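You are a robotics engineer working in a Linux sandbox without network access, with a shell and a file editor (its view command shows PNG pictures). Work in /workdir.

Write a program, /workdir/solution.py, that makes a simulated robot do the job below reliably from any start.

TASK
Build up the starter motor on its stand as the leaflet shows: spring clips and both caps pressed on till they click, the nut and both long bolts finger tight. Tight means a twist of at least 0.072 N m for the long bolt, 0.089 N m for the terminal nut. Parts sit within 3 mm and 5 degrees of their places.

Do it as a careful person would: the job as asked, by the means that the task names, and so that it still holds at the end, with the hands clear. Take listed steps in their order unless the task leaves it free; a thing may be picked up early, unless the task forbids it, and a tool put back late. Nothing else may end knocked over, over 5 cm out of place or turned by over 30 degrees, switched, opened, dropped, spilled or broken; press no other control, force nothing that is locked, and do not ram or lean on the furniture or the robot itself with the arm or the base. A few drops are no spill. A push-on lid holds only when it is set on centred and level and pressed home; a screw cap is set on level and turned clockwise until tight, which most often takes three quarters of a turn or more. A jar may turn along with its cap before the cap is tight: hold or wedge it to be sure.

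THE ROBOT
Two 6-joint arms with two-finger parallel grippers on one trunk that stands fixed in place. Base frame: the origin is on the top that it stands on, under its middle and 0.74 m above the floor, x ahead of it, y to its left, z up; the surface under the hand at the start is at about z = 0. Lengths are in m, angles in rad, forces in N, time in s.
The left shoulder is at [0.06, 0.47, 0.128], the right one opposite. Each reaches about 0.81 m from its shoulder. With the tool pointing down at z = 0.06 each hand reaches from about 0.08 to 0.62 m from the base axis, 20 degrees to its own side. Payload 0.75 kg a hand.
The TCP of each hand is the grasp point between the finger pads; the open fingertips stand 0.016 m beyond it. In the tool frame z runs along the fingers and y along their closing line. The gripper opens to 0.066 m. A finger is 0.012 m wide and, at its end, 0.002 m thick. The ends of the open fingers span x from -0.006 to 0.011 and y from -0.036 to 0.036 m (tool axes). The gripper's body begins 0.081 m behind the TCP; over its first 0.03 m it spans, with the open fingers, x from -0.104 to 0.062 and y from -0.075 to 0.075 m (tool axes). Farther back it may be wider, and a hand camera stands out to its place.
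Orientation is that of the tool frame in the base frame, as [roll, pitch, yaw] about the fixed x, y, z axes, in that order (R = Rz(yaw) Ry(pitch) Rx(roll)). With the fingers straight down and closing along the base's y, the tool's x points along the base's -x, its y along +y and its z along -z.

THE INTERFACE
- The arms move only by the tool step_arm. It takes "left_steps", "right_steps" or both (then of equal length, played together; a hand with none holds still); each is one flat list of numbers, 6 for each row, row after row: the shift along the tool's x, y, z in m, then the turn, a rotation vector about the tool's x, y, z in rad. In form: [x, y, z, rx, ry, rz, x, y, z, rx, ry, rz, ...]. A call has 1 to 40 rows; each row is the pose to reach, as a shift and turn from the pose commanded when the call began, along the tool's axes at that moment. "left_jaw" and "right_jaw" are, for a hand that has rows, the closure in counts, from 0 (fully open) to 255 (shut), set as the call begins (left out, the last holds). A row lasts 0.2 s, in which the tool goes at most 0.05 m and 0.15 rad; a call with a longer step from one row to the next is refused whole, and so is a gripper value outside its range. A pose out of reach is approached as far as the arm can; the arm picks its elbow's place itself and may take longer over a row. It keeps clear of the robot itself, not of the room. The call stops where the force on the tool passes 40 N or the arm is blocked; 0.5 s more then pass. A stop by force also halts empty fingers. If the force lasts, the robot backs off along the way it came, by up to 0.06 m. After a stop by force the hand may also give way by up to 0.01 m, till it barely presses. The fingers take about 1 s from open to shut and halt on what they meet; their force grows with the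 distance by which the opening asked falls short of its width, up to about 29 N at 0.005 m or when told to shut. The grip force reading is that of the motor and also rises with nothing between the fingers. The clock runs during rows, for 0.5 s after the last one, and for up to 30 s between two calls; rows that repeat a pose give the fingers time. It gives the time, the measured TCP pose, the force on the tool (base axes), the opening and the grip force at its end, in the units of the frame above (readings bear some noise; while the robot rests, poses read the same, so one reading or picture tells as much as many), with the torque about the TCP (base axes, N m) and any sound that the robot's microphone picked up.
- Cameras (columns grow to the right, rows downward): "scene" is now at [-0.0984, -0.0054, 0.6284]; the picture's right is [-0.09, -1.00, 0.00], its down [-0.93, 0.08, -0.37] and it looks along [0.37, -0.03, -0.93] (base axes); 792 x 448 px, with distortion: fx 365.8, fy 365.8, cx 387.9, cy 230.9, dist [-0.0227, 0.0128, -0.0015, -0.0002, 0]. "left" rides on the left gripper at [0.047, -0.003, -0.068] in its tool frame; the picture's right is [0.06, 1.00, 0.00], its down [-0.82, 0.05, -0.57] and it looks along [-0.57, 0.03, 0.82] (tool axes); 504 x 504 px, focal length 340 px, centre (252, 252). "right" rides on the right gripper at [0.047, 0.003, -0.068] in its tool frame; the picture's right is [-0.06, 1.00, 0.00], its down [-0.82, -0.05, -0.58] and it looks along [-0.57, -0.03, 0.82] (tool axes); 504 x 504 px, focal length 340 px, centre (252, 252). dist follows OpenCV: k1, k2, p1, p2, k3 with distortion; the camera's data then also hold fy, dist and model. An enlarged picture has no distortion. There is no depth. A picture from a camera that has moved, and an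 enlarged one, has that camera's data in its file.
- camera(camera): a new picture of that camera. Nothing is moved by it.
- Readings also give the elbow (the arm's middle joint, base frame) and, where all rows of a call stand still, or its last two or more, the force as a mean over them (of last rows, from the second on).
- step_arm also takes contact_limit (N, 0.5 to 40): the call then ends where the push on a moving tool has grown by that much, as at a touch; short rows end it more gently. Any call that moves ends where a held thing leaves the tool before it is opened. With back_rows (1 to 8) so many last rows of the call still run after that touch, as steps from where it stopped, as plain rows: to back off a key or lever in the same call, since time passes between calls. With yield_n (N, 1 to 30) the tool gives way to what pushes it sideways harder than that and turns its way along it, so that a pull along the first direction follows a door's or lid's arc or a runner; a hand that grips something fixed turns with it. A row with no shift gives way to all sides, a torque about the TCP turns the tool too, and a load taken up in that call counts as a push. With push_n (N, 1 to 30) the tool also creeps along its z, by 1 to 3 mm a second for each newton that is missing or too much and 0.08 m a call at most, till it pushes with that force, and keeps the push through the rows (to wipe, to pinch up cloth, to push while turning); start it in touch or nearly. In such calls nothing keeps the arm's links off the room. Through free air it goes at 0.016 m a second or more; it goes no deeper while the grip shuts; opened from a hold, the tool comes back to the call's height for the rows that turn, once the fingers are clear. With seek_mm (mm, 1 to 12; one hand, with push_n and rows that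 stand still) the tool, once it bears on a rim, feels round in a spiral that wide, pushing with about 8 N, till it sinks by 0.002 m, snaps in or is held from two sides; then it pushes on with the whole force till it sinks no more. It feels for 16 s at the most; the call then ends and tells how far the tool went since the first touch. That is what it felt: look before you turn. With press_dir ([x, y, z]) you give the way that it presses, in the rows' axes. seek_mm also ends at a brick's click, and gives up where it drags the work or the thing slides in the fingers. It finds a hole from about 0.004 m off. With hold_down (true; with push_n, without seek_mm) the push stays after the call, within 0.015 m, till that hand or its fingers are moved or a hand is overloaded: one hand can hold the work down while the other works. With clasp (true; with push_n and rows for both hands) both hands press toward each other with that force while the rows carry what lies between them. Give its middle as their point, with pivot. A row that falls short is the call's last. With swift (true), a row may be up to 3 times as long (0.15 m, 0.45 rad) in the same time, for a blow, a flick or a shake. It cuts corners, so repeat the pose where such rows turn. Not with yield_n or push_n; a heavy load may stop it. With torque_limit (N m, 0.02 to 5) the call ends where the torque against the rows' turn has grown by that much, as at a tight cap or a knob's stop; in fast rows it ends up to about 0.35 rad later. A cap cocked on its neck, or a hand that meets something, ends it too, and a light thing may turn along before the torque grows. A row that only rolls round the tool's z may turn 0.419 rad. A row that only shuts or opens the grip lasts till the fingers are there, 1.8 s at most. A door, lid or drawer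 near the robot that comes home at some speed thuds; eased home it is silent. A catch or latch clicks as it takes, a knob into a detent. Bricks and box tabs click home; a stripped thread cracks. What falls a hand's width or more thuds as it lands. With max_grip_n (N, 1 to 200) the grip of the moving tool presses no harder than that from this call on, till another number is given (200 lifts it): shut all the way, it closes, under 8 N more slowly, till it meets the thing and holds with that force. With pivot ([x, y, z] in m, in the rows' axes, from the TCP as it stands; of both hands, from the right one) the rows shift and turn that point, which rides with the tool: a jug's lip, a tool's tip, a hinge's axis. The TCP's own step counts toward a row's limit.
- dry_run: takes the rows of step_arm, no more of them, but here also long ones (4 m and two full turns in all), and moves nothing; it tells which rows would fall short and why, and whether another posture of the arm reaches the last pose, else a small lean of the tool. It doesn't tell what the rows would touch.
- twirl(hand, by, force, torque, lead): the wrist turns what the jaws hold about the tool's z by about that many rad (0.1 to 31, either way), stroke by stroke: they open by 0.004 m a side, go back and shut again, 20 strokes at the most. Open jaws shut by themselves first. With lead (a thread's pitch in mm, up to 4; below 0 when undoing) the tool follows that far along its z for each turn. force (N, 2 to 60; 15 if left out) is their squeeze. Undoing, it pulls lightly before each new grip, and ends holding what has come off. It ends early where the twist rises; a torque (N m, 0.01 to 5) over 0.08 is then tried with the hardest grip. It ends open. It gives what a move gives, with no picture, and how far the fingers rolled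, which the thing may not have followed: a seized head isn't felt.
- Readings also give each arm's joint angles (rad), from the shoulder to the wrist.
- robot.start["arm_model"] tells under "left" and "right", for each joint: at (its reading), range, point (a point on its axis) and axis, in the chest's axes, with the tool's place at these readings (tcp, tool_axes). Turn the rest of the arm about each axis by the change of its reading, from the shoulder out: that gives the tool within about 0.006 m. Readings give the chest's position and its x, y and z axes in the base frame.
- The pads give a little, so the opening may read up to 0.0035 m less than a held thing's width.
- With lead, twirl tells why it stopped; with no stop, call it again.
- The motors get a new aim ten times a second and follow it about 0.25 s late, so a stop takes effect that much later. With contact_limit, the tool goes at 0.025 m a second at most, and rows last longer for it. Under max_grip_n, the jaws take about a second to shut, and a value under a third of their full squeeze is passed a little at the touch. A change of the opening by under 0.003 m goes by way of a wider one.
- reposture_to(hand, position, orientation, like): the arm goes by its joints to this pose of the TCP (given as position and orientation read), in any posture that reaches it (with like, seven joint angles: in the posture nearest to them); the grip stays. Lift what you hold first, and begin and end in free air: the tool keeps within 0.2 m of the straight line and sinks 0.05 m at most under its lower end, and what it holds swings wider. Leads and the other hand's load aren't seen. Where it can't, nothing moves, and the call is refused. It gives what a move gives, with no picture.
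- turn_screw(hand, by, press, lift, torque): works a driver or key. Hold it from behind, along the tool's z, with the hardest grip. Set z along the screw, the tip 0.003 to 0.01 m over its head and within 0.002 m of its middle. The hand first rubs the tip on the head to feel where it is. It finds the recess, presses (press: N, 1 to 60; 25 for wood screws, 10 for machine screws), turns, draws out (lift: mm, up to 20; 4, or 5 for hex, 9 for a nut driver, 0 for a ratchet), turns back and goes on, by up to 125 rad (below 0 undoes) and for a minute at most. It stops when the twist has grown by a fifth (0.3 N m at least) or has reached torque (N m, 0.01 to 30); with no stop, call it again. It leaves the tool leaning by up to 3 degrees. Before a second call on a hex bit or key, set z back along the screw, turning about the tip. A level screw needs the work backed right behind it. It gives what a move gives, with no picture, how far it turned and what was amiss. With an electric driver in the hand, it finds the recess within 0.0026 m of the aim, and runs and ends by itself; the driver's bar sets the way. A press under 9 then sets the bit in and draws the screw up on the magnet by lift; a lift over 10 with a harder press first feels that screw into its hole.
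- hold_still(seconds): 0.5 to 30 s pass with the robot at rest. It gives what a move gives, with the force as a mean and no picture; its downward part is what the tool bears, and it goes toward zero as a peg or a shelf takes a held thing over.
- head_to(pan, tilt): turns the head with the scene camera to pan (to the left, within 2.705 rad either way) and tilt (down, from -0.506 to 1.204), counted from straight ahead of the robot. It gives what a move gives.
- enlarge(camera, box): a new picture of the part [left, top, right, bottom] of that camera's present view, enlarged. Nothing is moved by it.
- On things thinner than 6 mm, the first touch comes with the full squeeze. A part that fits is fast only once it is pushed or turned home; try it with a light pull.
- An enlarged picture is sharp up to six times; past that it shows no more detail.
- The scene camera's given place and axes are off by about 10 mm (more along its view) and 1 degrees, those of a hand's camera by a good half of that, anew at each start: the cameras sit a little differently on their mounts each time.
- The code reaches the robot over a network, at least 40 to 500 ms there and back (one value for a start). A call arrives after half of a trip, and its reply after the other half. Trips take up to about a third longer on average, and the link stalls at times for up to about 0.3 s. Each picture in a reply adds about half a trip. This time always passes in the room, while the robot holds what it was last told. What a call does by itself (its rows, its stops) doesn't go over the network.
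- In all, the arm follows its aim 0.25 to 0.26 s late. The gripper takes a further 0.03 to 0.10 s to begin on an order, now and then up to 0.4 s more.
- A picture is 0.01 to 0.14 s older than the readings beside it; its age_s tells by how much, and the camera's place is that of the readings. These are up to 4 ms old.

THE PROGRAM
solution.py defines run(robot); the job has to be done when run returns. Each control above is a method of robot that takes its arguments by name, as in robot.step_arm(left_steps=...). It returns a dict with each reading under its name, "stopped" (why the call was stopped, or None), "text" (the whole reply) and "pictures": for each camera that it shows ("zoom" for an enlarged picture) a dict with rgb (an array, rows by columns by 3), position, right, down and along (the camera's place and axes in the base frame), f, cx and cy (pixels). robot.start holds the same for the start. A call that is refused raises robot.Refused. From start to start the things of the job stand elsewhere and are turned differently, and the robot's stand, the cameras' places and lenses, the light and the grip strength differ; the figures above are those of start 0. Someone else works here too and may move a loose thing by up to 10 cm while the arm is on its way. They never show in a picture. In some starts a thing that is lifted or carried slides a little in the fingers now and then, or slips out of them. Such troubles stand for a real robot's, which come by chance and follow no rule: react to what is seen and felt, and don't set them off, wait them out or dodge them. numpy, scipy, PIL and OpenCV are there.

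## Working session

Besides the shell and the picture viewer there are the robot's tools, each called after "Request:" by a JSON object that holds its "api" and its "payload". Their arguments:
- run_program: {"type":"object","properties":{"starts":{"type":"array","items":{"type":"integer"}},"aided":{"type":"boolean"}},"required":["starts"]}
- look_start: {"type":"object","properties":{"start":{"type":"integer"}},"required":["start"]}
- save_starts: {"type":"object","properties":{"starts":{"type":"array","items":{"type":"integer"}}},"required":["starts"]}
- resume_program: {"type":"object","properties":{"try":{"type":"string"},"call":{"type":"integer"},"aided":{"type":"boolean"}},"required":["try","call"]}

Start 0 reads:
time_s: 0.0
left_position: [0.3002, 0.4702, 0.3258]
left_orientation: [3.14, -0.007, -3.14]
left_ft_force: [0.2, -0.1, -0.7]
left_wrist_torque: [0.0, -0.01, -0.01]
left_width: 0.0659
left_grip_force: 0.0
left_joint angles: [0.002, -0.337, 0.0, 1.587, -0.002, 1.901, 0.002]
left_elbow: [0.0182, 0.4677, 0.4305]
right_position: [0.2856, -0.3062, 0.3424]
right_orientation: [-3.136, -0.005, -3.141]
right_ft_force: [0.2, 0.6, 0.6]
right_wrist_torque: [-0.01, 0.0, 0.0]
right_width: 0.066
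right_grip_force: 0.2
right_joint angles: [0.628, -0.195, 0.0, 1.398, 0.0, 1.946, 0.627]
right_elbow: [0.0592, -0.4703, 0.4336]
chest position: [0.0001, -0.0001, 0.128]
chest axes: [[1.0, 0.0004, 0.0], [-0.0004, 1.0, 0.0], [0.0, 0.0, 1.0]]
head pan, tilt: [-0.087, 1.196]
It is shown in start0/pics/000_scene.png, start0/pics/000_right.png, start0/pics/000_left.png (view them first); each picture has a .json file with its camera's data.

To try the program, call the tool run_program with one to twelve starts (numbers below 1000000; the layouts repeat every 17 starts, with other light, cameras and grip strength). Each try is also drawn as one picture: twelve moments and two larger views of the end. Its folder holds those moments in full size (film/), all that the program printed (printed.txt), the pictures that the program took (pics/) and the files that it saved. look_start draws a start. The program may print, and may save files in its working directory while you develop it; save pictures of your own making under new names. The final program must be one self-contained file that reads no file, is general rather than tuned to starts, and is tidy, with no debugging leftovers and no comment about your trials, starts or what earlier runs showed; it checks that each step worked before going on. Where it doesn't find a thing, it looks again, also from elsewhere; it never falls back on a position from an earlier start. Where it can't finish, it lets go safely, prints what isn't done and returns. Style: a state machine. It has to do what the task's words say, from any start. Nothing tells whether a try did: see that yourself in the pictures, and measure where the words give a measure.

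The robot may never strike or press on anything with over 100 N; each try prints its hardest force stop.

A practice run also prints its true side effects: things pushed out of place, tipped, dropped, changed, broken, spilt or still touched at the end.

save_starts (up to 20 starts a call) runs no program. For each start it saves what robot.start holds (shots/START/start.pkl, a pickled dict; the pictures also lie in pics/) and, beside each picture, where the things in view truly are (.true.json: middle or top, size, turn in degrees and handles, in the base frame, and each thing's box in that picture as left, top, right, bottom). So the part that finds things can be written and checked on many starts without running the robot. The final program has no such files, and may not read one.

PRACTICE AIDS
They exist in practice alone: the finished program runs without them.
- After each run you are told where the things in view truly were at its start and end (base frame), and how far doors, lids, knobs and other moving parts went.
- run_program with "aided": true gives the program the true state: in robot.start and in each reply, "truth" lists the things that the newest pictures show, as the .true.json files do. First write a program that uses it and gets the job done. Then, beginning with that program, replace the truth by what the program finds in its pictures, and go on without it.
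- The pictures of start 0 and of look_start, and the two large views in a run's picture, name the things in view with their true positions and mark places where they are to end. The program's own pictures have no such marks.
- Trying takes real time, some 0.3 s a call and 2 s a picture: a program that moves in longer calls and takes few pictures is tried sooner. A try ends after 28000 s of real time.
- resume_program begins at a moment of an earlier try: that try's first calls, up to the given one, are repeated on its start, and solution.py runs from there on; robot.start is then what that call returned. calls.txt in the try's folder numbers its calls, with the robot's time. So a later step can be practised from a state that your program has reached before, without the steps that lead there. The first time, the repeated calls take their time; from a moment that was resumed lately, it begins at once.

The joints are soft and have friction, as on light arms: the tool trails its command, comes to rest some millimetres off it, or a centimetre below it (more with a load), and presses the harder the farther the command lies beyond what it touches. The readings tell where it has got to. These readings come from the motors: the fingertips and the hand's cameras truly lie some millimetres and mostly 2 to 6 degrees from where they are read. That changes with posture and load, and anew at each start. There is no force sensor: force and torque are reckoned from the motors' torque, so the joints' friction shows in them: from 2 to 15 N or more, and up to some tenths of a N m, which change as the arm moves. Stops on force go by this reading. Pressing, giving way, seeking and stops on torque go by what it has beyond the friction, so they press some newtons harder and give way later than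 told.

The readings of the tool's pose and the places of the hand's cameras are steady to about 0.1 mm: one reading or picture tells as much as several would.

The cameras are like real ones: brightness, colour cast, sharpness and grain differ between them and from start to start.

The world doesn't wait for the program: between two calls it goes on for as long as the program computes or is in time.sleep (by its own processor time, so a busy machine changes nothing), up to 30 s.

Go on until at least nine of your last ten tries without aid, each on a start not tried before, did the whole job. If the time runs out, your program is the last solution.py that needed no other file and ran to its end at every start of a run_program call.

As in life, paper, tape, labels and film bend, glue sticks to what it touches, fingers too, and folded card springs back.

```bash
cd /workdir; ls -laR . | head -50; for f in start0/pics/*.json; do echo $f; cat $f; echo; done; nproc; free -g
```

```text
.:
total 16
drwxr-xr-x  4 agent agent 4096 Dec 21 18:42 .
drwxr-xr-x 22 root  root  4096 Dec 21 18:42 ..
drwxr-xr-x  2 agent agent 4096 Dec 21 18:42 pics
drwxr-xr-x  3 agent agent 4096 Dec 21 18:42 start0

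./pics:
total 8
drwxr-xr-x 2 agent agent 4096 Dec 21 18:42 .
drwxr-xr-x 4 agent agent 4096 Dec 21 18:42 ..

./start0:
total 12
drwxr-xr-x 3 agent agent 4096 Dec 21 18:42 .
drwxr-xr-x 4 agent agent 4096 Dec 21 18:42 ..
drwxr-xr-x 2 agent agent 4096 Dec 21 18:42 pics

./start0/pics:
total 1000
drwxr-xr-x 2 agent agent   4096 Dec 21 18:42 .
drwxr-xr-x 3 agent agent   4096 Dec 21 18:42 ..
-rw-r--r-- 1 agent agent    198 Jan  1  1970 000_left.json
-rw-r--r-- 1 agent agent 253200 Jan  1  1970 000_left.png
-rw-r--r-- 1 agent agent    199 Jan  1  1970 000_right.json
-rw-r--r-- 1 agent agent 277039 Jan  1  1970 000_right.png
-rw-r--r-- 1 agent agent    279 Jan  1  1970 000_scene.json
-rw-r--r-- 1 agent agent 469433 Jan  1  1970 000_scene.png
start0/pics/000_left.json
{"position": [0.2534, 0.4675, 0.3942], "right": [-0.0622, 0.9981, 0.0017], "down": [0.8212, 0.0502, 0.5686], "along": [0.5673, 0.0368, -0.8227], "f": 339.9, "cx": 252.0, "cy": 252.0, "age_s": 0.041}
start0/pics/000_right.json
{"position": [0.239, -0.3035, 0.411], "right": [0.0585, 0.9982, -0.0054], "down": [0.8203, -0.0449, 0.5702], "along": [0.5689, -0.0377, -0.8215], "f": 339.9, "cx": 252.0, "cy": 252.0, "age_s": 0.036}
start0/pics/000_scene.json
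{"position": [-0.0984, -0.0054, 0.6284], "right": [-0.0874, -0.9962, 0.0], "down": [-0.9267, 0.0813, -0.367], "along": [0.3656, -0.0321, -0.9302], "f": 365.8, "cx": 387.9, "cy": 230.9, "fy": 365.8, "dist": [-0.0227, 0.0128, -0.0015, -0.0002, 0], "model": "radial", "age_s": 0.02}
2
               total        used        free      shared  buff/cache   available
Mem:               3           0           3           0           0           3
Swap:              0           0           0
```

View /workdir/start0/pics/000_scene.png

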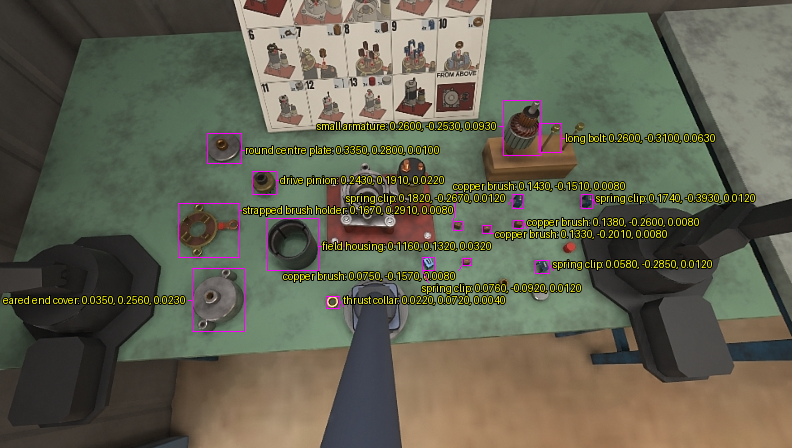

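View /workdir/start0/pics/000_right.png

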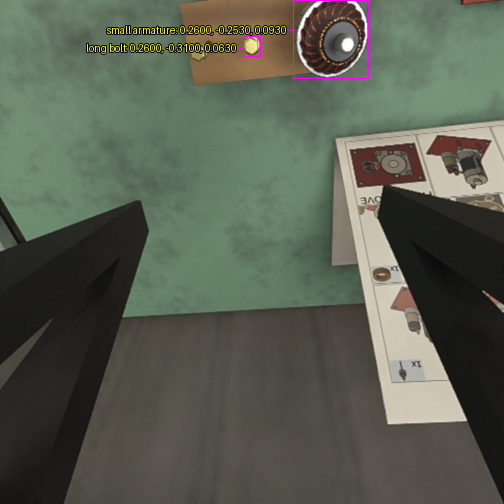

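View /workdir/start0/pics/000_left.png

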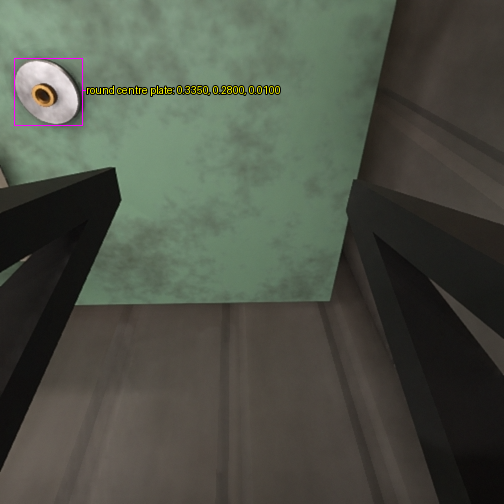

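Request:
{"api": "save_starts", "payload": {"starts": [0,1,2,3,4,5,6,7,8,9,10,11,12,13,14,15,16]}}

```text
shots/0: start.pkl, pics/000_scene.true.json, pics/000_right.true.json, pics/000_left.true.json
shots/1: start.pkl, pics/000_scene.true.json, pics/000_right.true.json, pics/000_left.true.json
shots/2: start.pkl, pics/000_scene.true.json, pics/000_right.true.json, pics/000_left.true.json
shots/3: start.pkl, pics/000_scene.true.json, pics/000_right.true.json, pics/000_left.true.json
shots/4: start.pkl, pics/000_scene.true.json, pics/000_right.true.json, pics/000_left.true.json
shots/5: start.pkl, pics/000_scene.true.json, pics/000_right.true.json, pics/000_left.true.json
shots/6: start.pkl, pics/000_scene.true.json, pics/000_right.true.json, pics/000_left.true.json
shots/7: start.pkl, pics/000_scene.true.json, pics/000_right.true.json, pics/000_left.true.json
shots/8: start.pkl, pics/000_scene.true.json, pics/000_right.true.json, pics/000_left.true.json
shots/9: start.pkl, pics/000_scene.true.json, pics/000_right.true.json, pics/000_left.true.json
shots/10: start.pkl, pics/000_scene.true.json, pics/000_right.true.json, pics/000_left.true.json
shots/11: start.pkl, pics/000_scene.true.json, pics/000_right.true.json, pics/000_left.true.json
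shots/12: start.pkl, pics/000_scene.true.json, pics/000_right.true.json, pics/000_left.true.json
shots/13: start.pkl, pics/000_scene.true.json, pics/000_right.true.json, pics/000_left.true.json
shots/14: start.pkl, pics/000_scene.true.json, pics/000_right.true.json, pics/000_left.true.json
shots/15: start.pkl, pics/000_scene.true.json, pics/000_right.true.json, pics/000_left.true.json
shots/16: start.pkl, pics/000_scene.true.json, pics/000_right.true.json, pics/000_left.true.json
```

```bash
cd /workdir; ls -R shots | head -30; cat shots/0/pics/*scene*.true.json; python3 -c "import sys,numpy,scipy,cv2,PIL;print(sys.version,numpy.__version__,scipy.__version__,cv2.__version__)"; pip list 2>/dev/null; which gcc g++
```

```text
shots:
0
1
10
11
12
13
14
15
16
2
3
4
5
6
7
8
9

shots/0:
pics
start.pkl

shots/0/pics:
000_left.json
000_left.png
000_left.true.json
000_right.json
000_right.png
000_right.true.json
{"time_s": 0.0, "things": [{"name": "drive pinion", "centre": [0.243, 0.191, 0.022], "size": [0.04, 0.04, 0.043], "yaw": -69.0, "tilt": 0, "foot_top_z": [0.0, 0.043], "box": [252, 171, 276, 194]}, {"name": "round centre plate", "centre": [0.335, 0.28, 0.01], "size": [0.063, 0.063, 0.019], "yaw": -79.0, "tilt": 0, "foot_top_z": [0.0, 0.019], "box": [207, 133, 241, 163]}, {"name": "field housing", "centre": [0.116, 0.132, 0.032], "size": [0.07, 0.07, 0.064], "yaw": -91.0, "tilt": 0, "foot_top_z": [0.0, 0.064], "box": [267, 218, 318, 270]}, {"name": "small armature", "centre": [0.26, -0.253, 0.093], "size": [0.049, 0.049, 0.178], "yaw": -90.0, "tilt": 0, "foot_top_z": [0.004, 0.182], "box": [503, 100, 540, 155]}, {"name": "strapped brush holder", "centre": [0.167, 0.291, 0.008], "size": [0.106, 0.103, 0.016], "yaw": -85.0, "tilt": 0, "foot_top_z": [0.0, 0.016], "box": [178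, 203, 239, 257]}, {"name": "thrust collar", "centre": [0.022, 0.072, 0.004], "size": [0.019, 0.019, 0.007], "yaw": -88.0, "tilt": 0, "foot_top_z": [0.0, 0.007], "box": [326, 296, 339, 308]}, {"name": "eared end cover", "centre": [0.035, 0.256, 0.023], "size": [0.071, 0.101, 0.046], "yaw": -110.0, "tilt": 0, "foot_top_z": [0.0, 0.046], "box": [192, 268, 244, 331]}, {"name": "copper brush", "centre": [0.143, -0.151, 0.008], "size": [0.012, 0.008, 0.016], "yaw": -113.0, "tilt": 0, "foot_top_z": [0.0, 0.016], "box": [453, 221, 462, 230]}, {"name": "copper brush", "centre": [0.138, -0.26, 0.008], "size": [0.012, 0.008, 0.016], "yaw": -110.0, "tilt": 0, "foot_top_z": [0.0, 0.016], "box": [513, 220, 523, 228]}, {"name": "copper brush", "centre": [0.075, -0.157, 0.008], "size": [0.012, 0.008, 0.016], "yaw": -90.0, "tilt": 0, "foot_top_z": [0.0, 0.016], "box": [462, 258, 471, 265]}, {"name": "copper brush", "centre": [0.133, -0.201, 0.008], "size": [0.012, 0.008, 0.016], "yaw": -96.0, "tilt": 0, "foot_top_z": [0.0, 0.016], "box": [482, 225, 491, 233]}, {"name": "spring clip", "centre": [0.076, -0.092, 0.012], "size": [0.012, 0.016, 0.024], "yaw": -66.0, "tilt": 0, "foot_top_z": [0.0, 0.024], "box": [422, 257, 434, 270]}, {"name": "spring clip", "centre": [0.182, -0.267, 0.012], "size": [0.012, 0.016, 0.024], "yaw": -106.0, "tilt": 0, "foot_top_z": [0.0, 0.024], "box": [512, 194, 523, 208]}, {"name": "spring clip", "centre": [0.058, -0.285, 0.012], "size": [0.012, 0.016, 0.024], "yaw": -76.0, "tilt": 0, "foot_top_z": [0.0, 0.024], "box": [535, 260, 549, 273]}, {"name": "spring clip", "centre": [0.174, -0.393, 0.012], "size": [0.012, 0.016, 0.024], "yaw": -103.0, "tilt": 0, "foot_top_z": [0.0, 0.024], "box": [581, 194, 592, 208]}, {"name": "long bolt", "centre": [0.26, -0.31, 0.063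], "size": [0.013, 0.013, 0.117], "yaw": -90.0, "tilt": 0, "foot_top_z": [0.004, 0.121], "box": [539, 123, 561, 152]}]}3.13.15 (main, Aug  5 2026, 12:25:43) [GCC 15.3.0] 2.3.5 1.16.1 4.12.0which: no gcc in (/usr/local/sbin:/usr/local/bin:/usr/sbin:/usr/bin:/sbin:/bin)
which: no g++ in (/usr/local/sbin:/usr/local/bin:/usr/sbin:/usr/bin:/sbin:/bin)
```

```bash
cd /workdir; cat > t0.py <<'E'
import pickle,json,glob
d=pickle.load(open('shots/0/start.pkl','rb'))
for k,v in d.items():
    if k=='pictures':
        for c,p in v.items(): print(c,{a:(b if a!='rgb' else b.shape) for a,b in p.items()})
    else: print(k,':',v)
for s in range(17):
    print('---',s)
    T={}
    for c in ['scene','left','right']:
        for t in json.load(open(f'shots/{s}/pics/000_{c}.true.json'))['things']:
            T[(t['name'],tuple(t['centre']))]=t
    print('; '.join(f"{k[0]} {k[1]} {t['yaw']}" for k,t in T.items()))
E
python3 t0.py
python3 -c "
from PIL import Image
ims=[Image.open(f'shots/{s}/pics/000_scene.png') for s in range(17)]
for n,r in enumerate([range(0,6),range(6,12),range(12,17)]):
    W=Image.new('RGB',(792*2,448*3))
    for i,s in enumerate(r): W.paste(ims[s],((i%2)*792,(i//2)*448))
    W.save(f'/tmp/m{n}.png')
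"
```

```text
stopped : None
text : time_s: 0.0
left_position: [0.3002, 0.4702, 0.3258]
left_orientation: [3.14, -0.007, -3.14]
left_ft_force: [0.2, -0.1, -0.7]
left_wrist_torque: [0.0, -0.01, -0.01]
left_width: 0.0659
left_grip_force: 0.0
left_joint angles: [0.002, -0.337, 0.0, 1.587, -0.002, 1.901, 0.002]
left_elbow: [0.0182, 0.4677, 0.4305]
right_position: [0.2856, -0.3062, 0.3424]
right_orientation: [-3.136, -0.005, -3.141]
right_ft_force: [0.2, 0.6, 0.6]
right_wrist_torque: [-0.01, 0.0, 0.0]
right_width: 0.066
right_grip_force: 0.2
right_joint angles: [0.628, -0.195, 0.0, 1.398, 0.0, 1.946, 0.627]
right_elbow: [0.0592, -0.4703, 0.4336]
chest position: [0.0001, -0.0001, 0.128]
chest axes: [[1.0, 0.0004, 0.0], [-0.0004, 1.0, 0.0], [0.0, 0.0, 1.0]]
head pan, tilt: [-0.087, 1.196]
time_s : 0.0
left_position : [0.3002, 0.4702, 0.3258]
left_orientation : [3.14, -0.007, -3.14]
left_ft_force : [0.2, -0.1, -0.7]
left_wrist_torque : [0.0, -0.01, -0.01]
left_width : 0.0659
left_grip_force : 0.0
left_joint angles : [0.002, -0.337, 0.0, 1.587, -0.002, 1.901, 0.002]
left_elbow : [0.0182, 0.4677, 0.4305]
right_position : [0.2856, -0.3062, 0.3424]
right_orientation : [-3.136, -0.005, -3.141]
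right_ft_force : [0.2, 0.6, 0.6]
right_wrist_torque : [-0.01, 0.0, 0.0]
right_width : 0.066
right_grip_force : 0.2
right_joint angles : [0.628, -0.195, 0.0, 1.398, 0.0, 1.946, 0.627]
right_elbow : [0.0592, -0.4703, 0.4336]
chest position : [0.0001, -0.0001, 0.128]
chest axes : [[1.0, 0.0004, 0.0], [-0.0004, 1.0, 0.0], [0.0, 0.0, 1.0]]
head pan, tilt : [-0.087, 1.196]
scene {'position': array([-0.0984, -0.0054,  0.6284]), 'right': array([-0.0874, -0.9962,  0.    ]), 'down': array([-0.9267,  0.0813, -0.367 ]), 'along': array([ 0.3656, -0.0321, -0.9302]), 'f': 365.8, 'cx': 387.9, 'cy': 230.9, 'fy': 365.8, 'dist': array([-0.0227,  0.0128, -0.0015, -0.0002,  0.    ]), 'model': 'radial', 'age_s': 0.02, 'rgb': (448, 792, 3)}
right {'position': array([ 0.239 , -0.3035,  0.411 ]), 'right': array([ 0.0585,  0.9982, -0.0054]), 'down': array([ 0.8203, -0.0449,  0.5702]), 'along': array([ 0.5689, -0.0377, -0.8215]), 'f': 339.9, 'cx': 252.0, 'cy': 252.0, 'age_s': 0.036, 'rgb': (504, 504, 3)}
left {'position': array([0.2534, 0.4675, 0.3942]), 'right': array([-0.0622,  0.9981,  0.0017]), 'down': array([0.8212, 0.0502, 0.5686]), 'along': array([ 0.5673,  0.0368, -0.8227]), 'f': 339.9, 'cx': 252.0, 'cy': 252.0, 'age_s': 0.041, 'rgb': (504, 504, 3)}
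arm_model : {'left': {'at': [0.00157, -0.33632, 0.0, 1.58598, -0.00175, 1.89979, 0.00175], 'range': [[-3.05433, 3.05433], [-1.81514, 1.22173], [0.0, 0.0], [0.03491, 3.10669], [-3.05433, 3.05433], [-1.8326, 2.19911], [-3.05433, 3.05433]], 'point': [[0.06, 0.47, -0.048], [0.06, 0.47, 0.0], [0.06, 0.47, 0.0], [0.0172, 0.4701, 0.3029], [0.207, 0.4698, 0.366], [0.3019, 0.4696, 0.3976], [0.3011, 0.4698, 0.2928]], 'axis': [[0.0, 0.0, -1.0], [0.0016, 1.0, 0.0], [0.0, 0.0, 0.0], [0.0016, 1.0, 0.0], [-0.9489, 0.0015, -0.3156], [0.001, 1.0, 0.0016], [0.0079, -0.0016, 1.0]], 'slides': [False, False, False, False, False, False, False], 'tcp': [0.3004, 0.4699, 0.1978], 'tool_axes': [[-1.0, -0.0014, 0.0071], [-0.0014, 1.0, 0.0016], [-0.0071, 0.0016, -1.0]]}, 'right': {'at': [0.62779, -0.1953, 0.0, 1.39749, -0.00017, 1.94674, 0.62675], 'range': [[-3.05433, 3.05433], [-1.81514, 1.22173], [0.0, 0.0], [0.03491, 3.10669], [-3.05433, 3.05433], [-1.8326, 2.19911], [-3.05433, 3.05433]], 'point': [[0.06, -0.47, -0.048], [0.06, -0.47, 0.0], [0.06, -0.47, 0.0], [0.0602, -0.4699, 0.3059], [0.2111, -0.3603, 0.378], [0.2866, -0.3055, 0.414], [0.286, -0.306, 0.3093]], 'axis': [[0.0, 0.0, 1.0], [-0.5874, 0.8093, 0.0], [0.0, 0.0, 0.0], [-0.5874, 0.8093, 0.0], [0.7549, 0.548, 0.3604], [-0.5874, 0.8093, -0.0002], [-0.0057, -0.0044, -1.0]], 'slides': [False, False, False, False, False, False, False], 'tcp': [0.2856, -0.3064, 0.2143], 'tool_axes': [[-1.0, -0.0003, 0.0049], [-0.0003, 1.0, -0.0044], [-0.0049, -0.0044, -1.0]]}}
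--- 0
drive pinion (0.243, 0.191, 0.022) -69.0; round centre plate (0.335, 0.28, 0.01) -79.0; field housing (0.116, 0.132, 0.032) -91.0; small armature (0.26, -0.253, 0.093) -90.0; strapped brush holder (0.167, 0.291, 0.008) -85.0; thrust collar (0.022, 0.072, 0.004) -88.0; eared end cover (0.035, 0.256, 0.023) -110.0; copper brush (0.143, -0.151, 0.008) -113.0; copper brush (0.138, -0.26, 0.008) -110.0; copper brush (0.075, -0.157, 0.008) -90.0; copper brush (0.133, -0.201, 0.008) -96.0; spring clip (0.076, -0.092, 0.012) -66.0; spring clip (0.182, -0.267, 0.012) -106.0; spring clip (0.058, -0.285, 0.012) -76.0; spring clip (0.174, -0.393, 0.012) -103.0; long bolt (0.26, -0.31, 0.063) -90.0
--- 1
drive pinion (0.257, 0.17, 0.022) -73.0; round centre plate (0.367, 0.274, 0.01) -84.0; field housing (0.158, 0.142, 0.032) -91.0; small armature (0.26, -0.253, 0.093) -90.0; strapped brush holder (0.165, 0.311, 0.008) -84.0; thrust collar (-0.004, 0.076, 0.004) -67.0; eared end cover (0.044, 0.286, 0.023) -96.0; copper brush (0.196, -0.233, 0.008) -78.0; copper brush (0.085, -0.149, 0.008) -93.0; copper brush (0.164, -0.302, 0.008) -46.0; copper brush (0.116, -0.37, 0.008) -108.0; spring clip (0.178, -0.153, 0.012) -48.0; spring clip (0.158, -0.198, 0.012) -55.0; spring clip (0.124, -0.337, 0.012) -106.0; spring clip (0.175, -0.4, 0.012) -127.0; long bolt (0.26, -0.31, 0.063) -90.0
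--- 2
drive pinion (0.287, 0.109, 0.022) -53.0; round centre plate (0.154, 0.176, 0.01) -66.0; field housing (0.057, 0.093, 0.032) -89.0; small armature (0.26, -0.253, 0.093) -90.0; strapped brush holder (0.166, 0.315, 0.008) -91.0; thrust collar (0.021, 0.176, 0.004) -123.0; eared end cover (0.033, 0.252, 0.023) -94.0; copper brush (0.133, -0.158, 0.008) -118.0; copper brush (0.027, -0.112, 0.008) -101.0; copper brush (0.055, -0.233, 0.008) -118.0; copper brush (0.193, -0.251, 0.008) -64.0; spring clip (0.2, -0.157, 0.012) -104.0; spring clip (0.107, -0.199, 0.012) -80.0; spring clip (0.145, -0.276, 0.012) -85.0; spring clip (0.013, -0.21, 0.012) -127.0; long bolt (0.26, -0.31, 0.063) -90.0
--- 3
drive pinion (0.262, 0.168, 0.022) -78.0; round centre plate (0.381, 0.244, 0.01) -119.0; field housing (0.178, 0.181, 0.032) -89.0; small armature (0.26, -0.253, 0.093) -90.0; strapped brush holder (0.168, 0.289, 0.008) -86.0; thrust collar (0.002, 0.153, 0.004) -69.0; eared end cover (0.04, 0.292, 0.023) -97.0; copper brush (0.044, -0.144, 0.008) -68.0; copper brush (0.171, -0.214, 0.008) -83.0; copper brush (0.176, -0.265, 0.008) -102.0; copper brush (0.135, -0.292, 0.008) -95.0; spring clip (0.13, -0.22, 0.012) -77.0; spring clip (0.106, -0.178, 0.012) -102.0; spring clip (0.073, -0.302, 0.012) -59.0; spring clip (0.186, -0.363, 0.012) -74.0; long bolt (0.26, -0.31, 0.063) -90.0
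--- 4
drive pinion (0.348, 0.055, 0.022) -119.0; round centre plate (0.279, 0.264, 0.01) -67.0; field housing (0.186, 0.17, 0.032) -91.0; small armature (0.26, -0.253, 0.093) -90.0; strapped brush holder (0.167, 0.335, 0.008) -94.0; thrust collar (0.042, 0.084, 0.004) -90.0; eared end cover (0.032, 0.309, 0.023) -85.0; copper brush (0.285, -0.184, 0.008) -127.0; copper brush (0.209, -0.143, 0.008) -82.0; copper brush (0.162, -0.178, 0.008) -97.0; copper brush (0.055, -0.314, 0.008) -90.0; spring clip (0.049, -0.055, 0.012) -96.0; spring clip (0.033, -0.209, 0.012) -93.0; spring clip (-0.014, -0.221, 0.012) -109.0; spring clip (0.145, -0.279, 0.012) -104.0; long bolt (0.26, -0.31, 0.063) -90.0
--- 5
drive pinion (0.357, 0.16, 0.022) -87.0; round centre plate (0.276, 0.193, 0.01) -112.0; field housing (0.184, 0.152, 0.032) -90.0; small armature (0.26, -0.253, 0.093) -90.0; strapped brush holder (0.162, 0.297, 0.008) -85.0; thrust collar (0.089, 0.211, 0.004) -78.0; eared end cover (0.046, 0.302, 0.023) -89.0; copper brush (0.248, -0.175, 0.008) -61.0; copper brush (0.033, -0.135, 0.008) -65.0; copper brush (0.193, -0.2, 0.008) -73.0; copper brush (0.197, -0.252, 0.008) -64.0; spring clip (-0.014, -0.116, 0.012) -53.0; spring clip (0.021, -0.191, 0.012) -88.0; spring clip (0.165, -0.249, 0.012) -79.0; spring clip (0.067, -0.321, 0.012) -104.0; long bolt (0.26, -0.31, 0.063) -90.0
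--- 6
drive pinion (0.298, 0.153, 0.022) -77.0; round centre plate (0.28, 0.286, 0.01) -101.0; field housing (0.194, 0.15, 0.032) -93.0; small armature (0.26, -0.253, 0.093) -90.0; strapped brush holder (0.16, 0.312, 0.008) -95.0; thrust collar (0.037, 0.103, 0.004) -66.0; eared end cover (0.028, 0.272, 0.023) -90.0; copper brush (0.119, -0.218, 0.008) -101.0; copper brush (0.049, -0.252, 0.008) -65.0; copper brush (0.187, -0.209, 0.008) -58.0; copper brush (0.164, -0.244, 0.008) -53.0; spring clip (0.192, -0.146, 0.012) -52.0; spring clip (0.18, -0.292, 0.012) -52.0; spring clip (0.017, -0.261, 0.012) -97.0; spring clip (0.086, -0.223, 0.012) -133.0; long bolt (0.26, -0.31, 0.063) -90.0
--- 7
drive pinion (0.307, 0.183, 0.022) -77.0; round centre plate (0.277, 0.301, 0.01) -87.0; field housing (0.174, 0.167, 0.032) -60.0; small armature (0.26, -0.253, 0.093) -90.0; strapped brush holder (0.162, 0.297, 0.008) -85.0; thrust collar (0.098, 0.127, 0.004) -79.0; eared end cover (0.043, 0.307, 0.023) -114.0; copper brush (0.054, -0.148, 0.008) -76.0; copper brush (0.255, -0.189, 0.008) -71.0; copper brush (0.057, -0.182, 0.008) -93.0; copper brush (0.194, -0.272, 0.008) -113.0; spring clip (0.048, -0.082, 0.012) -85.0; spring clip (0.177, -0.179, 0.012) -91.0; spring clip (0.079, -0.297, 0.012) -97.0; spring clip (0.201, -0.403, 0.012) -65.0; long bolt (0.26, -0.31, 0.063) -90.0
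--- 8
drive pinion (0.243, 0.161, 0.022) -97.0; round centre plate (0.322, 0.256, 0.01) -70.0; field housing (0.158, 0.153, 0.032) -117.0; small armature (0.26, -0.253, 0.093) -90.0; strapped brush holder (0.162, 0.297, 0.008) -85.0; thrust collar (0.084, 0.053, 0.004) -90.0; eared end cover (0.036, 0.241, 0.023) -102.0; copper brush (0.184, -0.184, 0.008) -95.0; copper brush (0.047, -0.154, 0.008) -129.0; copper brush (0.183, -0.256, 0.008) -69.0; copper brush (0.175, -0.315, 0.008) -73.0; spring clip (0.04, -0.115, 0.012) -100.0; spring clip (0.154, -0.212, 0.012) -48.0; spring clip (0.159, -0.347, 0.012) -118.0; spring clip (0.083, -0.222, 0.012) -78.0; long bolt (0.26, -0.31, 0.063) -90.0
--- 9
drive pinion (0.278, 0.13, 0.022) -76.0; round centre plate (0.266, 0.281, 0.01) -86.0; field housing (0.196, 0.159, 0.032) -100.0; small armature (0.26, -0.253, 0.093) -90.0; strapped brush holder (0.161, 0.297, 0.008) -85.0; thrust collar (0.054, 0.16, 0.004) -87.0; eared end cover (0.048, 0.248, 0.023) -102.0; copper brush (0.143, -0.207, 0.008) -136.0; copper brush (0.185, -0.187, 0.008) -94.0; copper brush (0.204, -0.158, 0.008) -51.0; copper brush (0.164, -0.274, 0.008) -87.0; spring clip (0.126, -0.147, 0.012) -84.0; spring clip (0.033, -0.191, 0.012) -85.0; spring clip (0.095, -0.276, 0.012) -87.0; spring clip (0.188, -0.326, 0.012) -70.0; long bolt (0.26, -0.31, 0.063) -90.0
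--- 10
drive pinion (0.294, 0.094, 0.022) -58.0; round centre plate (0.352, 0.244, 0.01) -93.0; field housing (0.177, 0.161, 0.032) -86.0; small armature (0.26, -0.253, 0.093) -90.0; strapped brush holder (0.169, 0.312, 0.008) -90.0; thrust collar (0.079, 0.055, 0.004) -122.0; eared end cover (0.047, 0.247, 0.023) -101.0; copper brush (0.273, -0.144, 0.008) -103.0; copper brush (0.186, -0.279, 0.008) -99.0; copper brush (0.207, -0.2, 0.008) -68.0; copper brush (0.192, -0.352, 0.008) -42.0; spring clip (0.068, -0.204, 0.012) -57.0; spring clip (0.074, -0.139, 0.012) -73.0; spring clip (0.127, -0.236, 0.012) -92.0; spring clip (0.131, -0.28, 0.012) -90.0; long bolt (0.26, -0.31, 0.063) -90.0
--- 11
drive pinion (0.278, 0.129, 0.022) -102.0; round centre plate (0.276, 0.255, 0.01) -82.0; field housing (0.152, 0.149, 0.032) -82.0; small armature (0.26, -0.253, 0.093) -90.0; strapped brush holder (0.17, 0.329, 0.008) -91.0; thrust collar (0.084, 0.217, 0.004) -59.0; eared end cover (0.049, 0.297, 0.023) -90.0; copper brush (0.171, -0.142, 0.008) -109.0; copper brush (0.221, -0.165, 0.008) -105.0; copper brush (0.159, -0.197, 0.008) -106.0; copper brush (0.174, -0.263, 0.008) -101.0; spring clip (0.134, -0.157, 0.012) -79.0; spring clip (0.173, -0.298, 0.012) -77.0; spring clip (0.195, -0.208, 0.012) -133.0; spring clip (0.091, -0.244, 0.012) -96.0; long bolt (0.26, -0.31, 0.063) -90.0
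--- 12
drive pinion (0.264, 0.173, 0.022) -78.0; round centre plate (0.27, 0.277, 0.01) -84.0; field housing (0.184, 0.185, 0.032) -83.0; small armature (0.26, -0.253, 0.093) -90.0; strapped brush holder (0.168, 0.325, 0.008) -90.0; thrust collar (0.012, 0.105, 0.004) -73.0; eared end cover (0.048, 0.289, 0.023) -90.0; copper brush (0.125, -0.186, 0.008) -114.0; copper brush (0.07, -0.154, 0.008) -93.0; copper brush (0.252, -0.187, 0.008) -77.0; copper brush (0.144, -0.337, 0.008) -85.0; spring clip (0.15, -0.245, 0.012) -52.0; spring clip (0.136, -0.142, 0.012) -113.0; spring clip (0.2, -0.28, 0.012) -95.0; spring clip (0.058, -0.355, 0.012) -97.0; long bolt (0.26, -0.31, 0.063) -90.0
--- 13
drive pinion (0.352, 0.148, 0.022) -62.0; round centre plate (0.363, 0.237, 0.01) -94.0; field housing (0.144, 0.149, 0.032) -90.0; small armature (0.26, -0.253, 0.093) -90.0; strapped brush holder (0.168, 0.314, 0.008) -87.0; thrust collar (0.051, 0.059, 0.004) -121.0; eared end cover (0.048, 0.241, 0.023) -95.0; copper brush (0.264, -0.16, 0.008) -73.0; copper brush (0.172, -0.262, 0.008) -80.0; copper brush (0.146, -0.259, 0.008) -93.0; copper brush (0.126, -0.3, 0.008) -114.0; spring clip (0.156, -0.208, 0.012) -83.0; spring clip (0.095, -0.2, 0.012) -110.0; spring clip (-0.016, -0.26, 0.012) -93.0; spring clip (0.157, -0.379, 0.012) -118.0; long bolt (0.26, -0.31, 0.063) -90.0
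--- 14
drive pinion (0.271, 0.15, 0.022) -98.0; round centre plate (0.28, 0.313, 0.01) -84.0; field housing (0.163, 0.189, 0.032) -91.0; small armature (0.26, -0.253, 0.093) -90.0; strapped brush holder (0.161, 0.297, 0.008) -85.0; thrust collar (0.026, 0.102, 0.004) -109.0; eared end cover (0.043, 0.314, 0.023) -103.0; copper brush (0.198, -0.194, 0.008) -67.0; copper brush (0.132, -0.178, 0.008) -71.0; copper brush (0.125, -0.236, 0.008) -50.0; copper brush (0.165, -0.382, 0.008) -99.0; spring clip (0.036, -0.092, 0.012) -94.0; spring clip (0.029, -0.182, 0.012) -54.0; spring clip (0.162, -0.27, 0.012) -111.0; spring clip (0.206, -0.388, 0.012) -91.0; long bolt (0.26, -0.31, 0.063) -90.0
--- 15
drive pinion (0.323, 0.034, 0.022) -87.0; round centre plate (0.282, 0.231, 0.01) -121.0; field housing (0.126, 0.135, 0.032) -86.0; small armature (0.26, -0.253, 0.093) -90.0; strapped brush holder (0.155, 0.249, 0.008) -90.0; thrust collar (0.034, 0.111, 0.004) -76.0; eared end cover (0.033, 0.281, 0.023) -95.0; copper brush (0.196, -0.24, 0.008) -126.0; copper brush (0.198, -0.289, 0.008) -85.0; copper brush (0.234, -0.188, 0.008) -62.0; copper brush (0.195, -0.322, 0.008) -83.0; spring clip (0.102, -0.193, 0.012) -119.0; spring clip (0.077, -0.107, 0.012) -82.0; spring clip (0.035, -0.279, 0.012) -75.0; spring clip (0.071, -0.267, 0.012) -65.0; long bolt (0.26, -0.31, 0.063) -90.0
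--- 16
drive pinion (0.306, 0.091, 0.022) -109.0; round centre plate (0.3, 0.305, 0.01) -95.0; field housing (0.135, 0.164, 0.032) -104.0; small armature (0.26, -0.253, 0.093) -90.0; strapped brush holder (0.165, 0.303, 0.008) -90.0; thrust collar (0.033, 0.105, 0.004) -77.0; eared end cover (0.044, 0.311, 0.023) -111.0; copper brush (0.155, -0.135, 0.008) -93.0; copper brush (0.136, -0.179, 0.008) -124.0; copper brush (0.201, -0.314, 0.008) -61.0; copper brush (0.039, -0.289, 0.008) -102.0; spring clip (0.017, -0.126, 0.012) -101.0; spring clip (0.004, -0.2, 0.012) -67.0; spring clip (0.206, -0.159, 0.012) -125.0; spring clip (0.129, -0.367, 0.012) -98.0; long bolt (0.26, -0.31, 0.063) -90.0
```

View /tmp/m0.png

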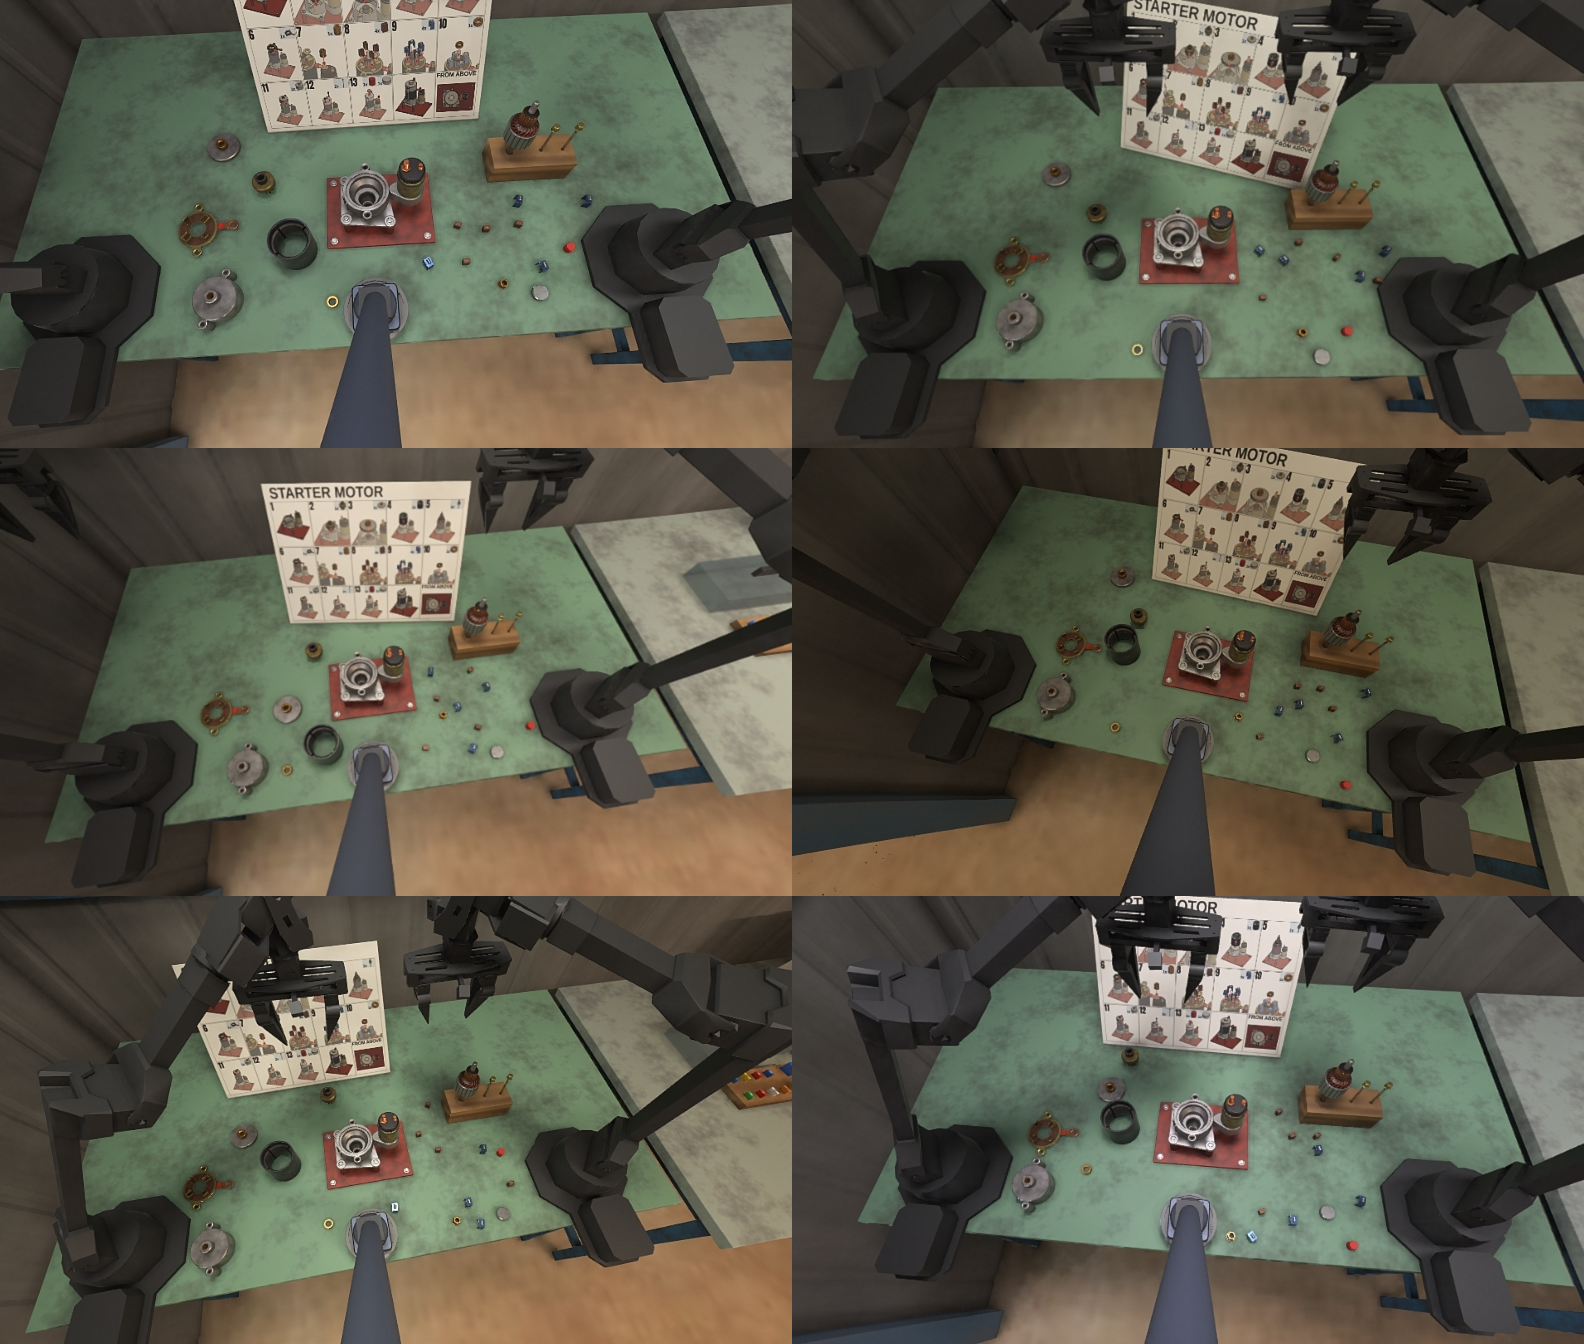

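```bash
cd /workdir; cat > solution.py <<'E'
import numpy as np, cv2, pickle
def save(n,p):
    cv2.imwrite(n+'.png',p['rgb'][:,:,::-1])
def run(robot):
    r=robot.head_to(pan=0.0,tilt=0.85)
    print(r['text']); print(list(r.keys())); print(r['pictures'].keys())
    r=robot.camera(camera='scene'); p=r['pictures']['scene']
    print(r['text'])
    def proj(P):
        d=np.array(P)-p['position']; z=d@p['along']
        return p['cx']+p['f']*(d@p['right'])/z, p['cy']+p['f']*(d@p['down'])/z
    r=robot.enlarge(camera='scene',box=[230,90,520,300]); print(r['text']); print({k:(v if k!='rgb' else v.shape) for k,v in r['pictures']['zoom'].items()})
    print(r.get('truth'))
E
```

```text
(no output)
```

Request:
{"api": "run_program", "payload": {"starts": [0], "aided": true}}

```text
start 0: the program ran to its end; ended at 2 s after 3 calls; force stops 0; side effects: none; picture: runs/002_start0/film.png
truly, at the start (base frame, m): drive pinion middle [0.243, 0.191, 0.022], turned -69.0 degrees; round centre plate middle [0.335, 0.28, 0.01], turned -79.0 degrees; field housing middle [0.116, 0.132, 0.032], turned -91.0 degrees; small armature middle [0.26, -0.253, 0.093], turned -90.0 degrees; strapped brush holder middle [0.167, 0.291, 0.008], turned -85.0 degrees; thrust collar middle [0.022, 0.072, 0.004], turned -88.0 degrees; eared end cover middle [0.035, 0.256, 0.023], turned -110.0 degrees; copper brush middle [0.143, -0.151, 0.008], turned -113.0 degrees; copper brush middle [0.138, -0.26, 0.008], turned -110.0 degrees; copper brush middle [0.075, -0.157, 0.008], turned -90.0 degrees; copper brush middle [0.133, -0.201, 0.008], turned -96.0 degrees; spring clip middle [0.076, -0.092, 0.012], turned -66.0 degrees; spring clip middle [0.182, -0.267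, 0.012], turned -106.0 degrees; spring clip middle [0.058, -0.285, 0.012], turned -76.0 degrees; spring clip middle [0.174, -0.393, 0.012], turned -103.0 degrees; long bolt middle [0.26, -0.31, 0.063], turned -90.0 degrees
truly, at the end (base frame, m): drive pinion middle [0.243, 0.191, 0.022], turned -69.0 degrees; round centre plate middle [0.335, 0.28, 0.01], turned -79.0 degrees; field housing middle [0.116, 0.132, 0.032], turned -91.0 degrees; small armature middle [0.26, -0.253, 0.093], turned -90.0 degrees; strapped brush holder middle [0.167, 0.291, 0.008], turned -85.0 degrees; eared end cover middle [0.035, 0.256, 0.023], turned -110.0 degrees; copper brush middle [0.143, -0.151, 0.008], turned -113.0 degrees; copper brush middle [0.138, -0.26, 0.008], turned -110.0 degrees; copper brush middle [0.075, -0.157, 0.008], turned -90.0 degrees; copper brush middle [0.133, -0.201, 0.008], turned -96.0 degrees; spring clip middle [0.076, -0.092, 0.012], turned -66.0 degrees; spring clip middle [0.182, -0.267, 0.012], turned -106.0 degrees; spring clip middle [0.058, -0.285, 0.012], turned -76.0 degrees; spring clip middle [0.174, -0.393, 0.012], turned -103.0 degrees; long bolt middle [0.26, -0.31, 0.063], turned -90.0 degrees; long bolt middle [0.26, -0.35, 0.063], turned -90.0 degrees
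 array([ 0., -1.,  0.]), 'down': array([-0.7514,  0.    , -0.6599]), 'along': array([ 0.6599,  0.    , -0.7514]), 'f': 775.2, 'cx': 423.4, 'cy': 299.5, 'age_s': 0.023, 'rgb': (447, 792, 3)}
[{'name': 'drive pinion', 'centre': [0.243, 0.191, 0.022], 'size': [0.04, 0.04, 0.043], 'yaw': -69.0, 'tilt': 0, 'foot_top_z': [0.0, 0.043]}, {'name': 'round centre plate', 'centre': [0.335, 0.28, 0.01], 'size': [0.063, 0.063, 0.019], 'yaw': -79.0, 'tilt': 0, 'foot_top_z': [0.0, 0.019]}, {'name': 'field housing', 'centre': [0.116, 0.132, 0.032], 'size': [0.07, 0.07, 0.064], 'yaw': -91.0, 'tilt': 0, 'foot_top_z': [0.0, 0.064]}, {'name': 'small armature', 'centre': [0.26, -0.253, 0.093], 'size': [0.049, 0.049, 0.178], 'yaw': -90.0, 'tilt': 0, 'foot_top_z': [0.004, 0.182]}, {'name': 'strapped brush holder', 'centre': [0.167, 0.291, 0.008], 'size': [0.106, 0.103, 0.016], 'yaw': -85.0, 'tilt': 0, 'foot_top_z': [0.0, 0.016]}, {'name': 'eared end cover', 'centre': [0.035, 0.256, 0.023], 'size': [0.071, 0.101, 0.046], 'yaw': -110.0, 'tilt': 0, 'foot_top_z': [0.0, 0.046]}, {'name': 'copper brush', 'centre': [0.143, -0.151, 0.008], 'size': [0.012, 0.008, 0.016], 'yaw': -113.0, 'tilt': 0, 'foot_top_z': [0.0, 0.016]}, {'name': 'copper brush', 'centre': [0.138, -0.26, 0.008], 'size': [0.012, 0.008, 0.016], 'yaw': -110.0, 'tilt': 0, 'foot_top_z': [0.0, 0.016]}, {'name': 'copper brush', 'centre': [0.075, -0.157, 0.008], 'size': [0.012, 0.008, 0.016], 'yaw': -90.0, 'tilt': 0, 'foot_top_z': [0.0, 0.016]}, {'name': 'copper brush', 'centre': [0.133, -0.201, 0.008], 'size': [0.012, 0.008, 0.016], 'yaw': -96.0, 'tilt': 0, 'foot_top_z': [0.0, 0.016]}, {'name': 'spring clip', 'centre': [0.076, -0.092, 0.012], 'size': [0.012, 0.016, 0.024], 'yaw': -66.0, 'tilt': 0, 'foot_top_z': [0.0, 0.024]}, {'name': 'spring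 clip', 'centre': [0.182, -0.267, 0.012], 'size': [0.012, 0.016, 0.024], 'yaw': -106.0, 'tilt': 0, 'foot_top_z': [0.0, 0.024]}, {'name': 'spring clip', 'centre': [0.058, -0.285, 0.012], 'size': [0.012, 0.016, 0.024], 'yaw': -76.0, 'tilt': 0, 'foot_top_z': [0.0, 0.024]}, {'name': 'spring clip', 'centre': [0.174, -0.393, 0.012], 'size': [0.012, 0.016, 0.024], 'yaw': -103.0, 'tilt': 0, 'foot_top_z': [0.0, 0.024]}, {'name': 'long bolt', 'centre': [0.26, -0.31, 0.063], 'size': [0.013, 0.013, 0.117], 'yaw': -90.0, 'tilt': 0, 'foot_top_z': [0.004, 0.121]}, {'name': 'long bolt', 'centre': [0.26, -0.35, 0.063], 'size': [0.013, 0.013, 0.117], 'yaw': -90.0, 'tilt': 0, 'foot_top_z': [0.004, 0.121]}]
```

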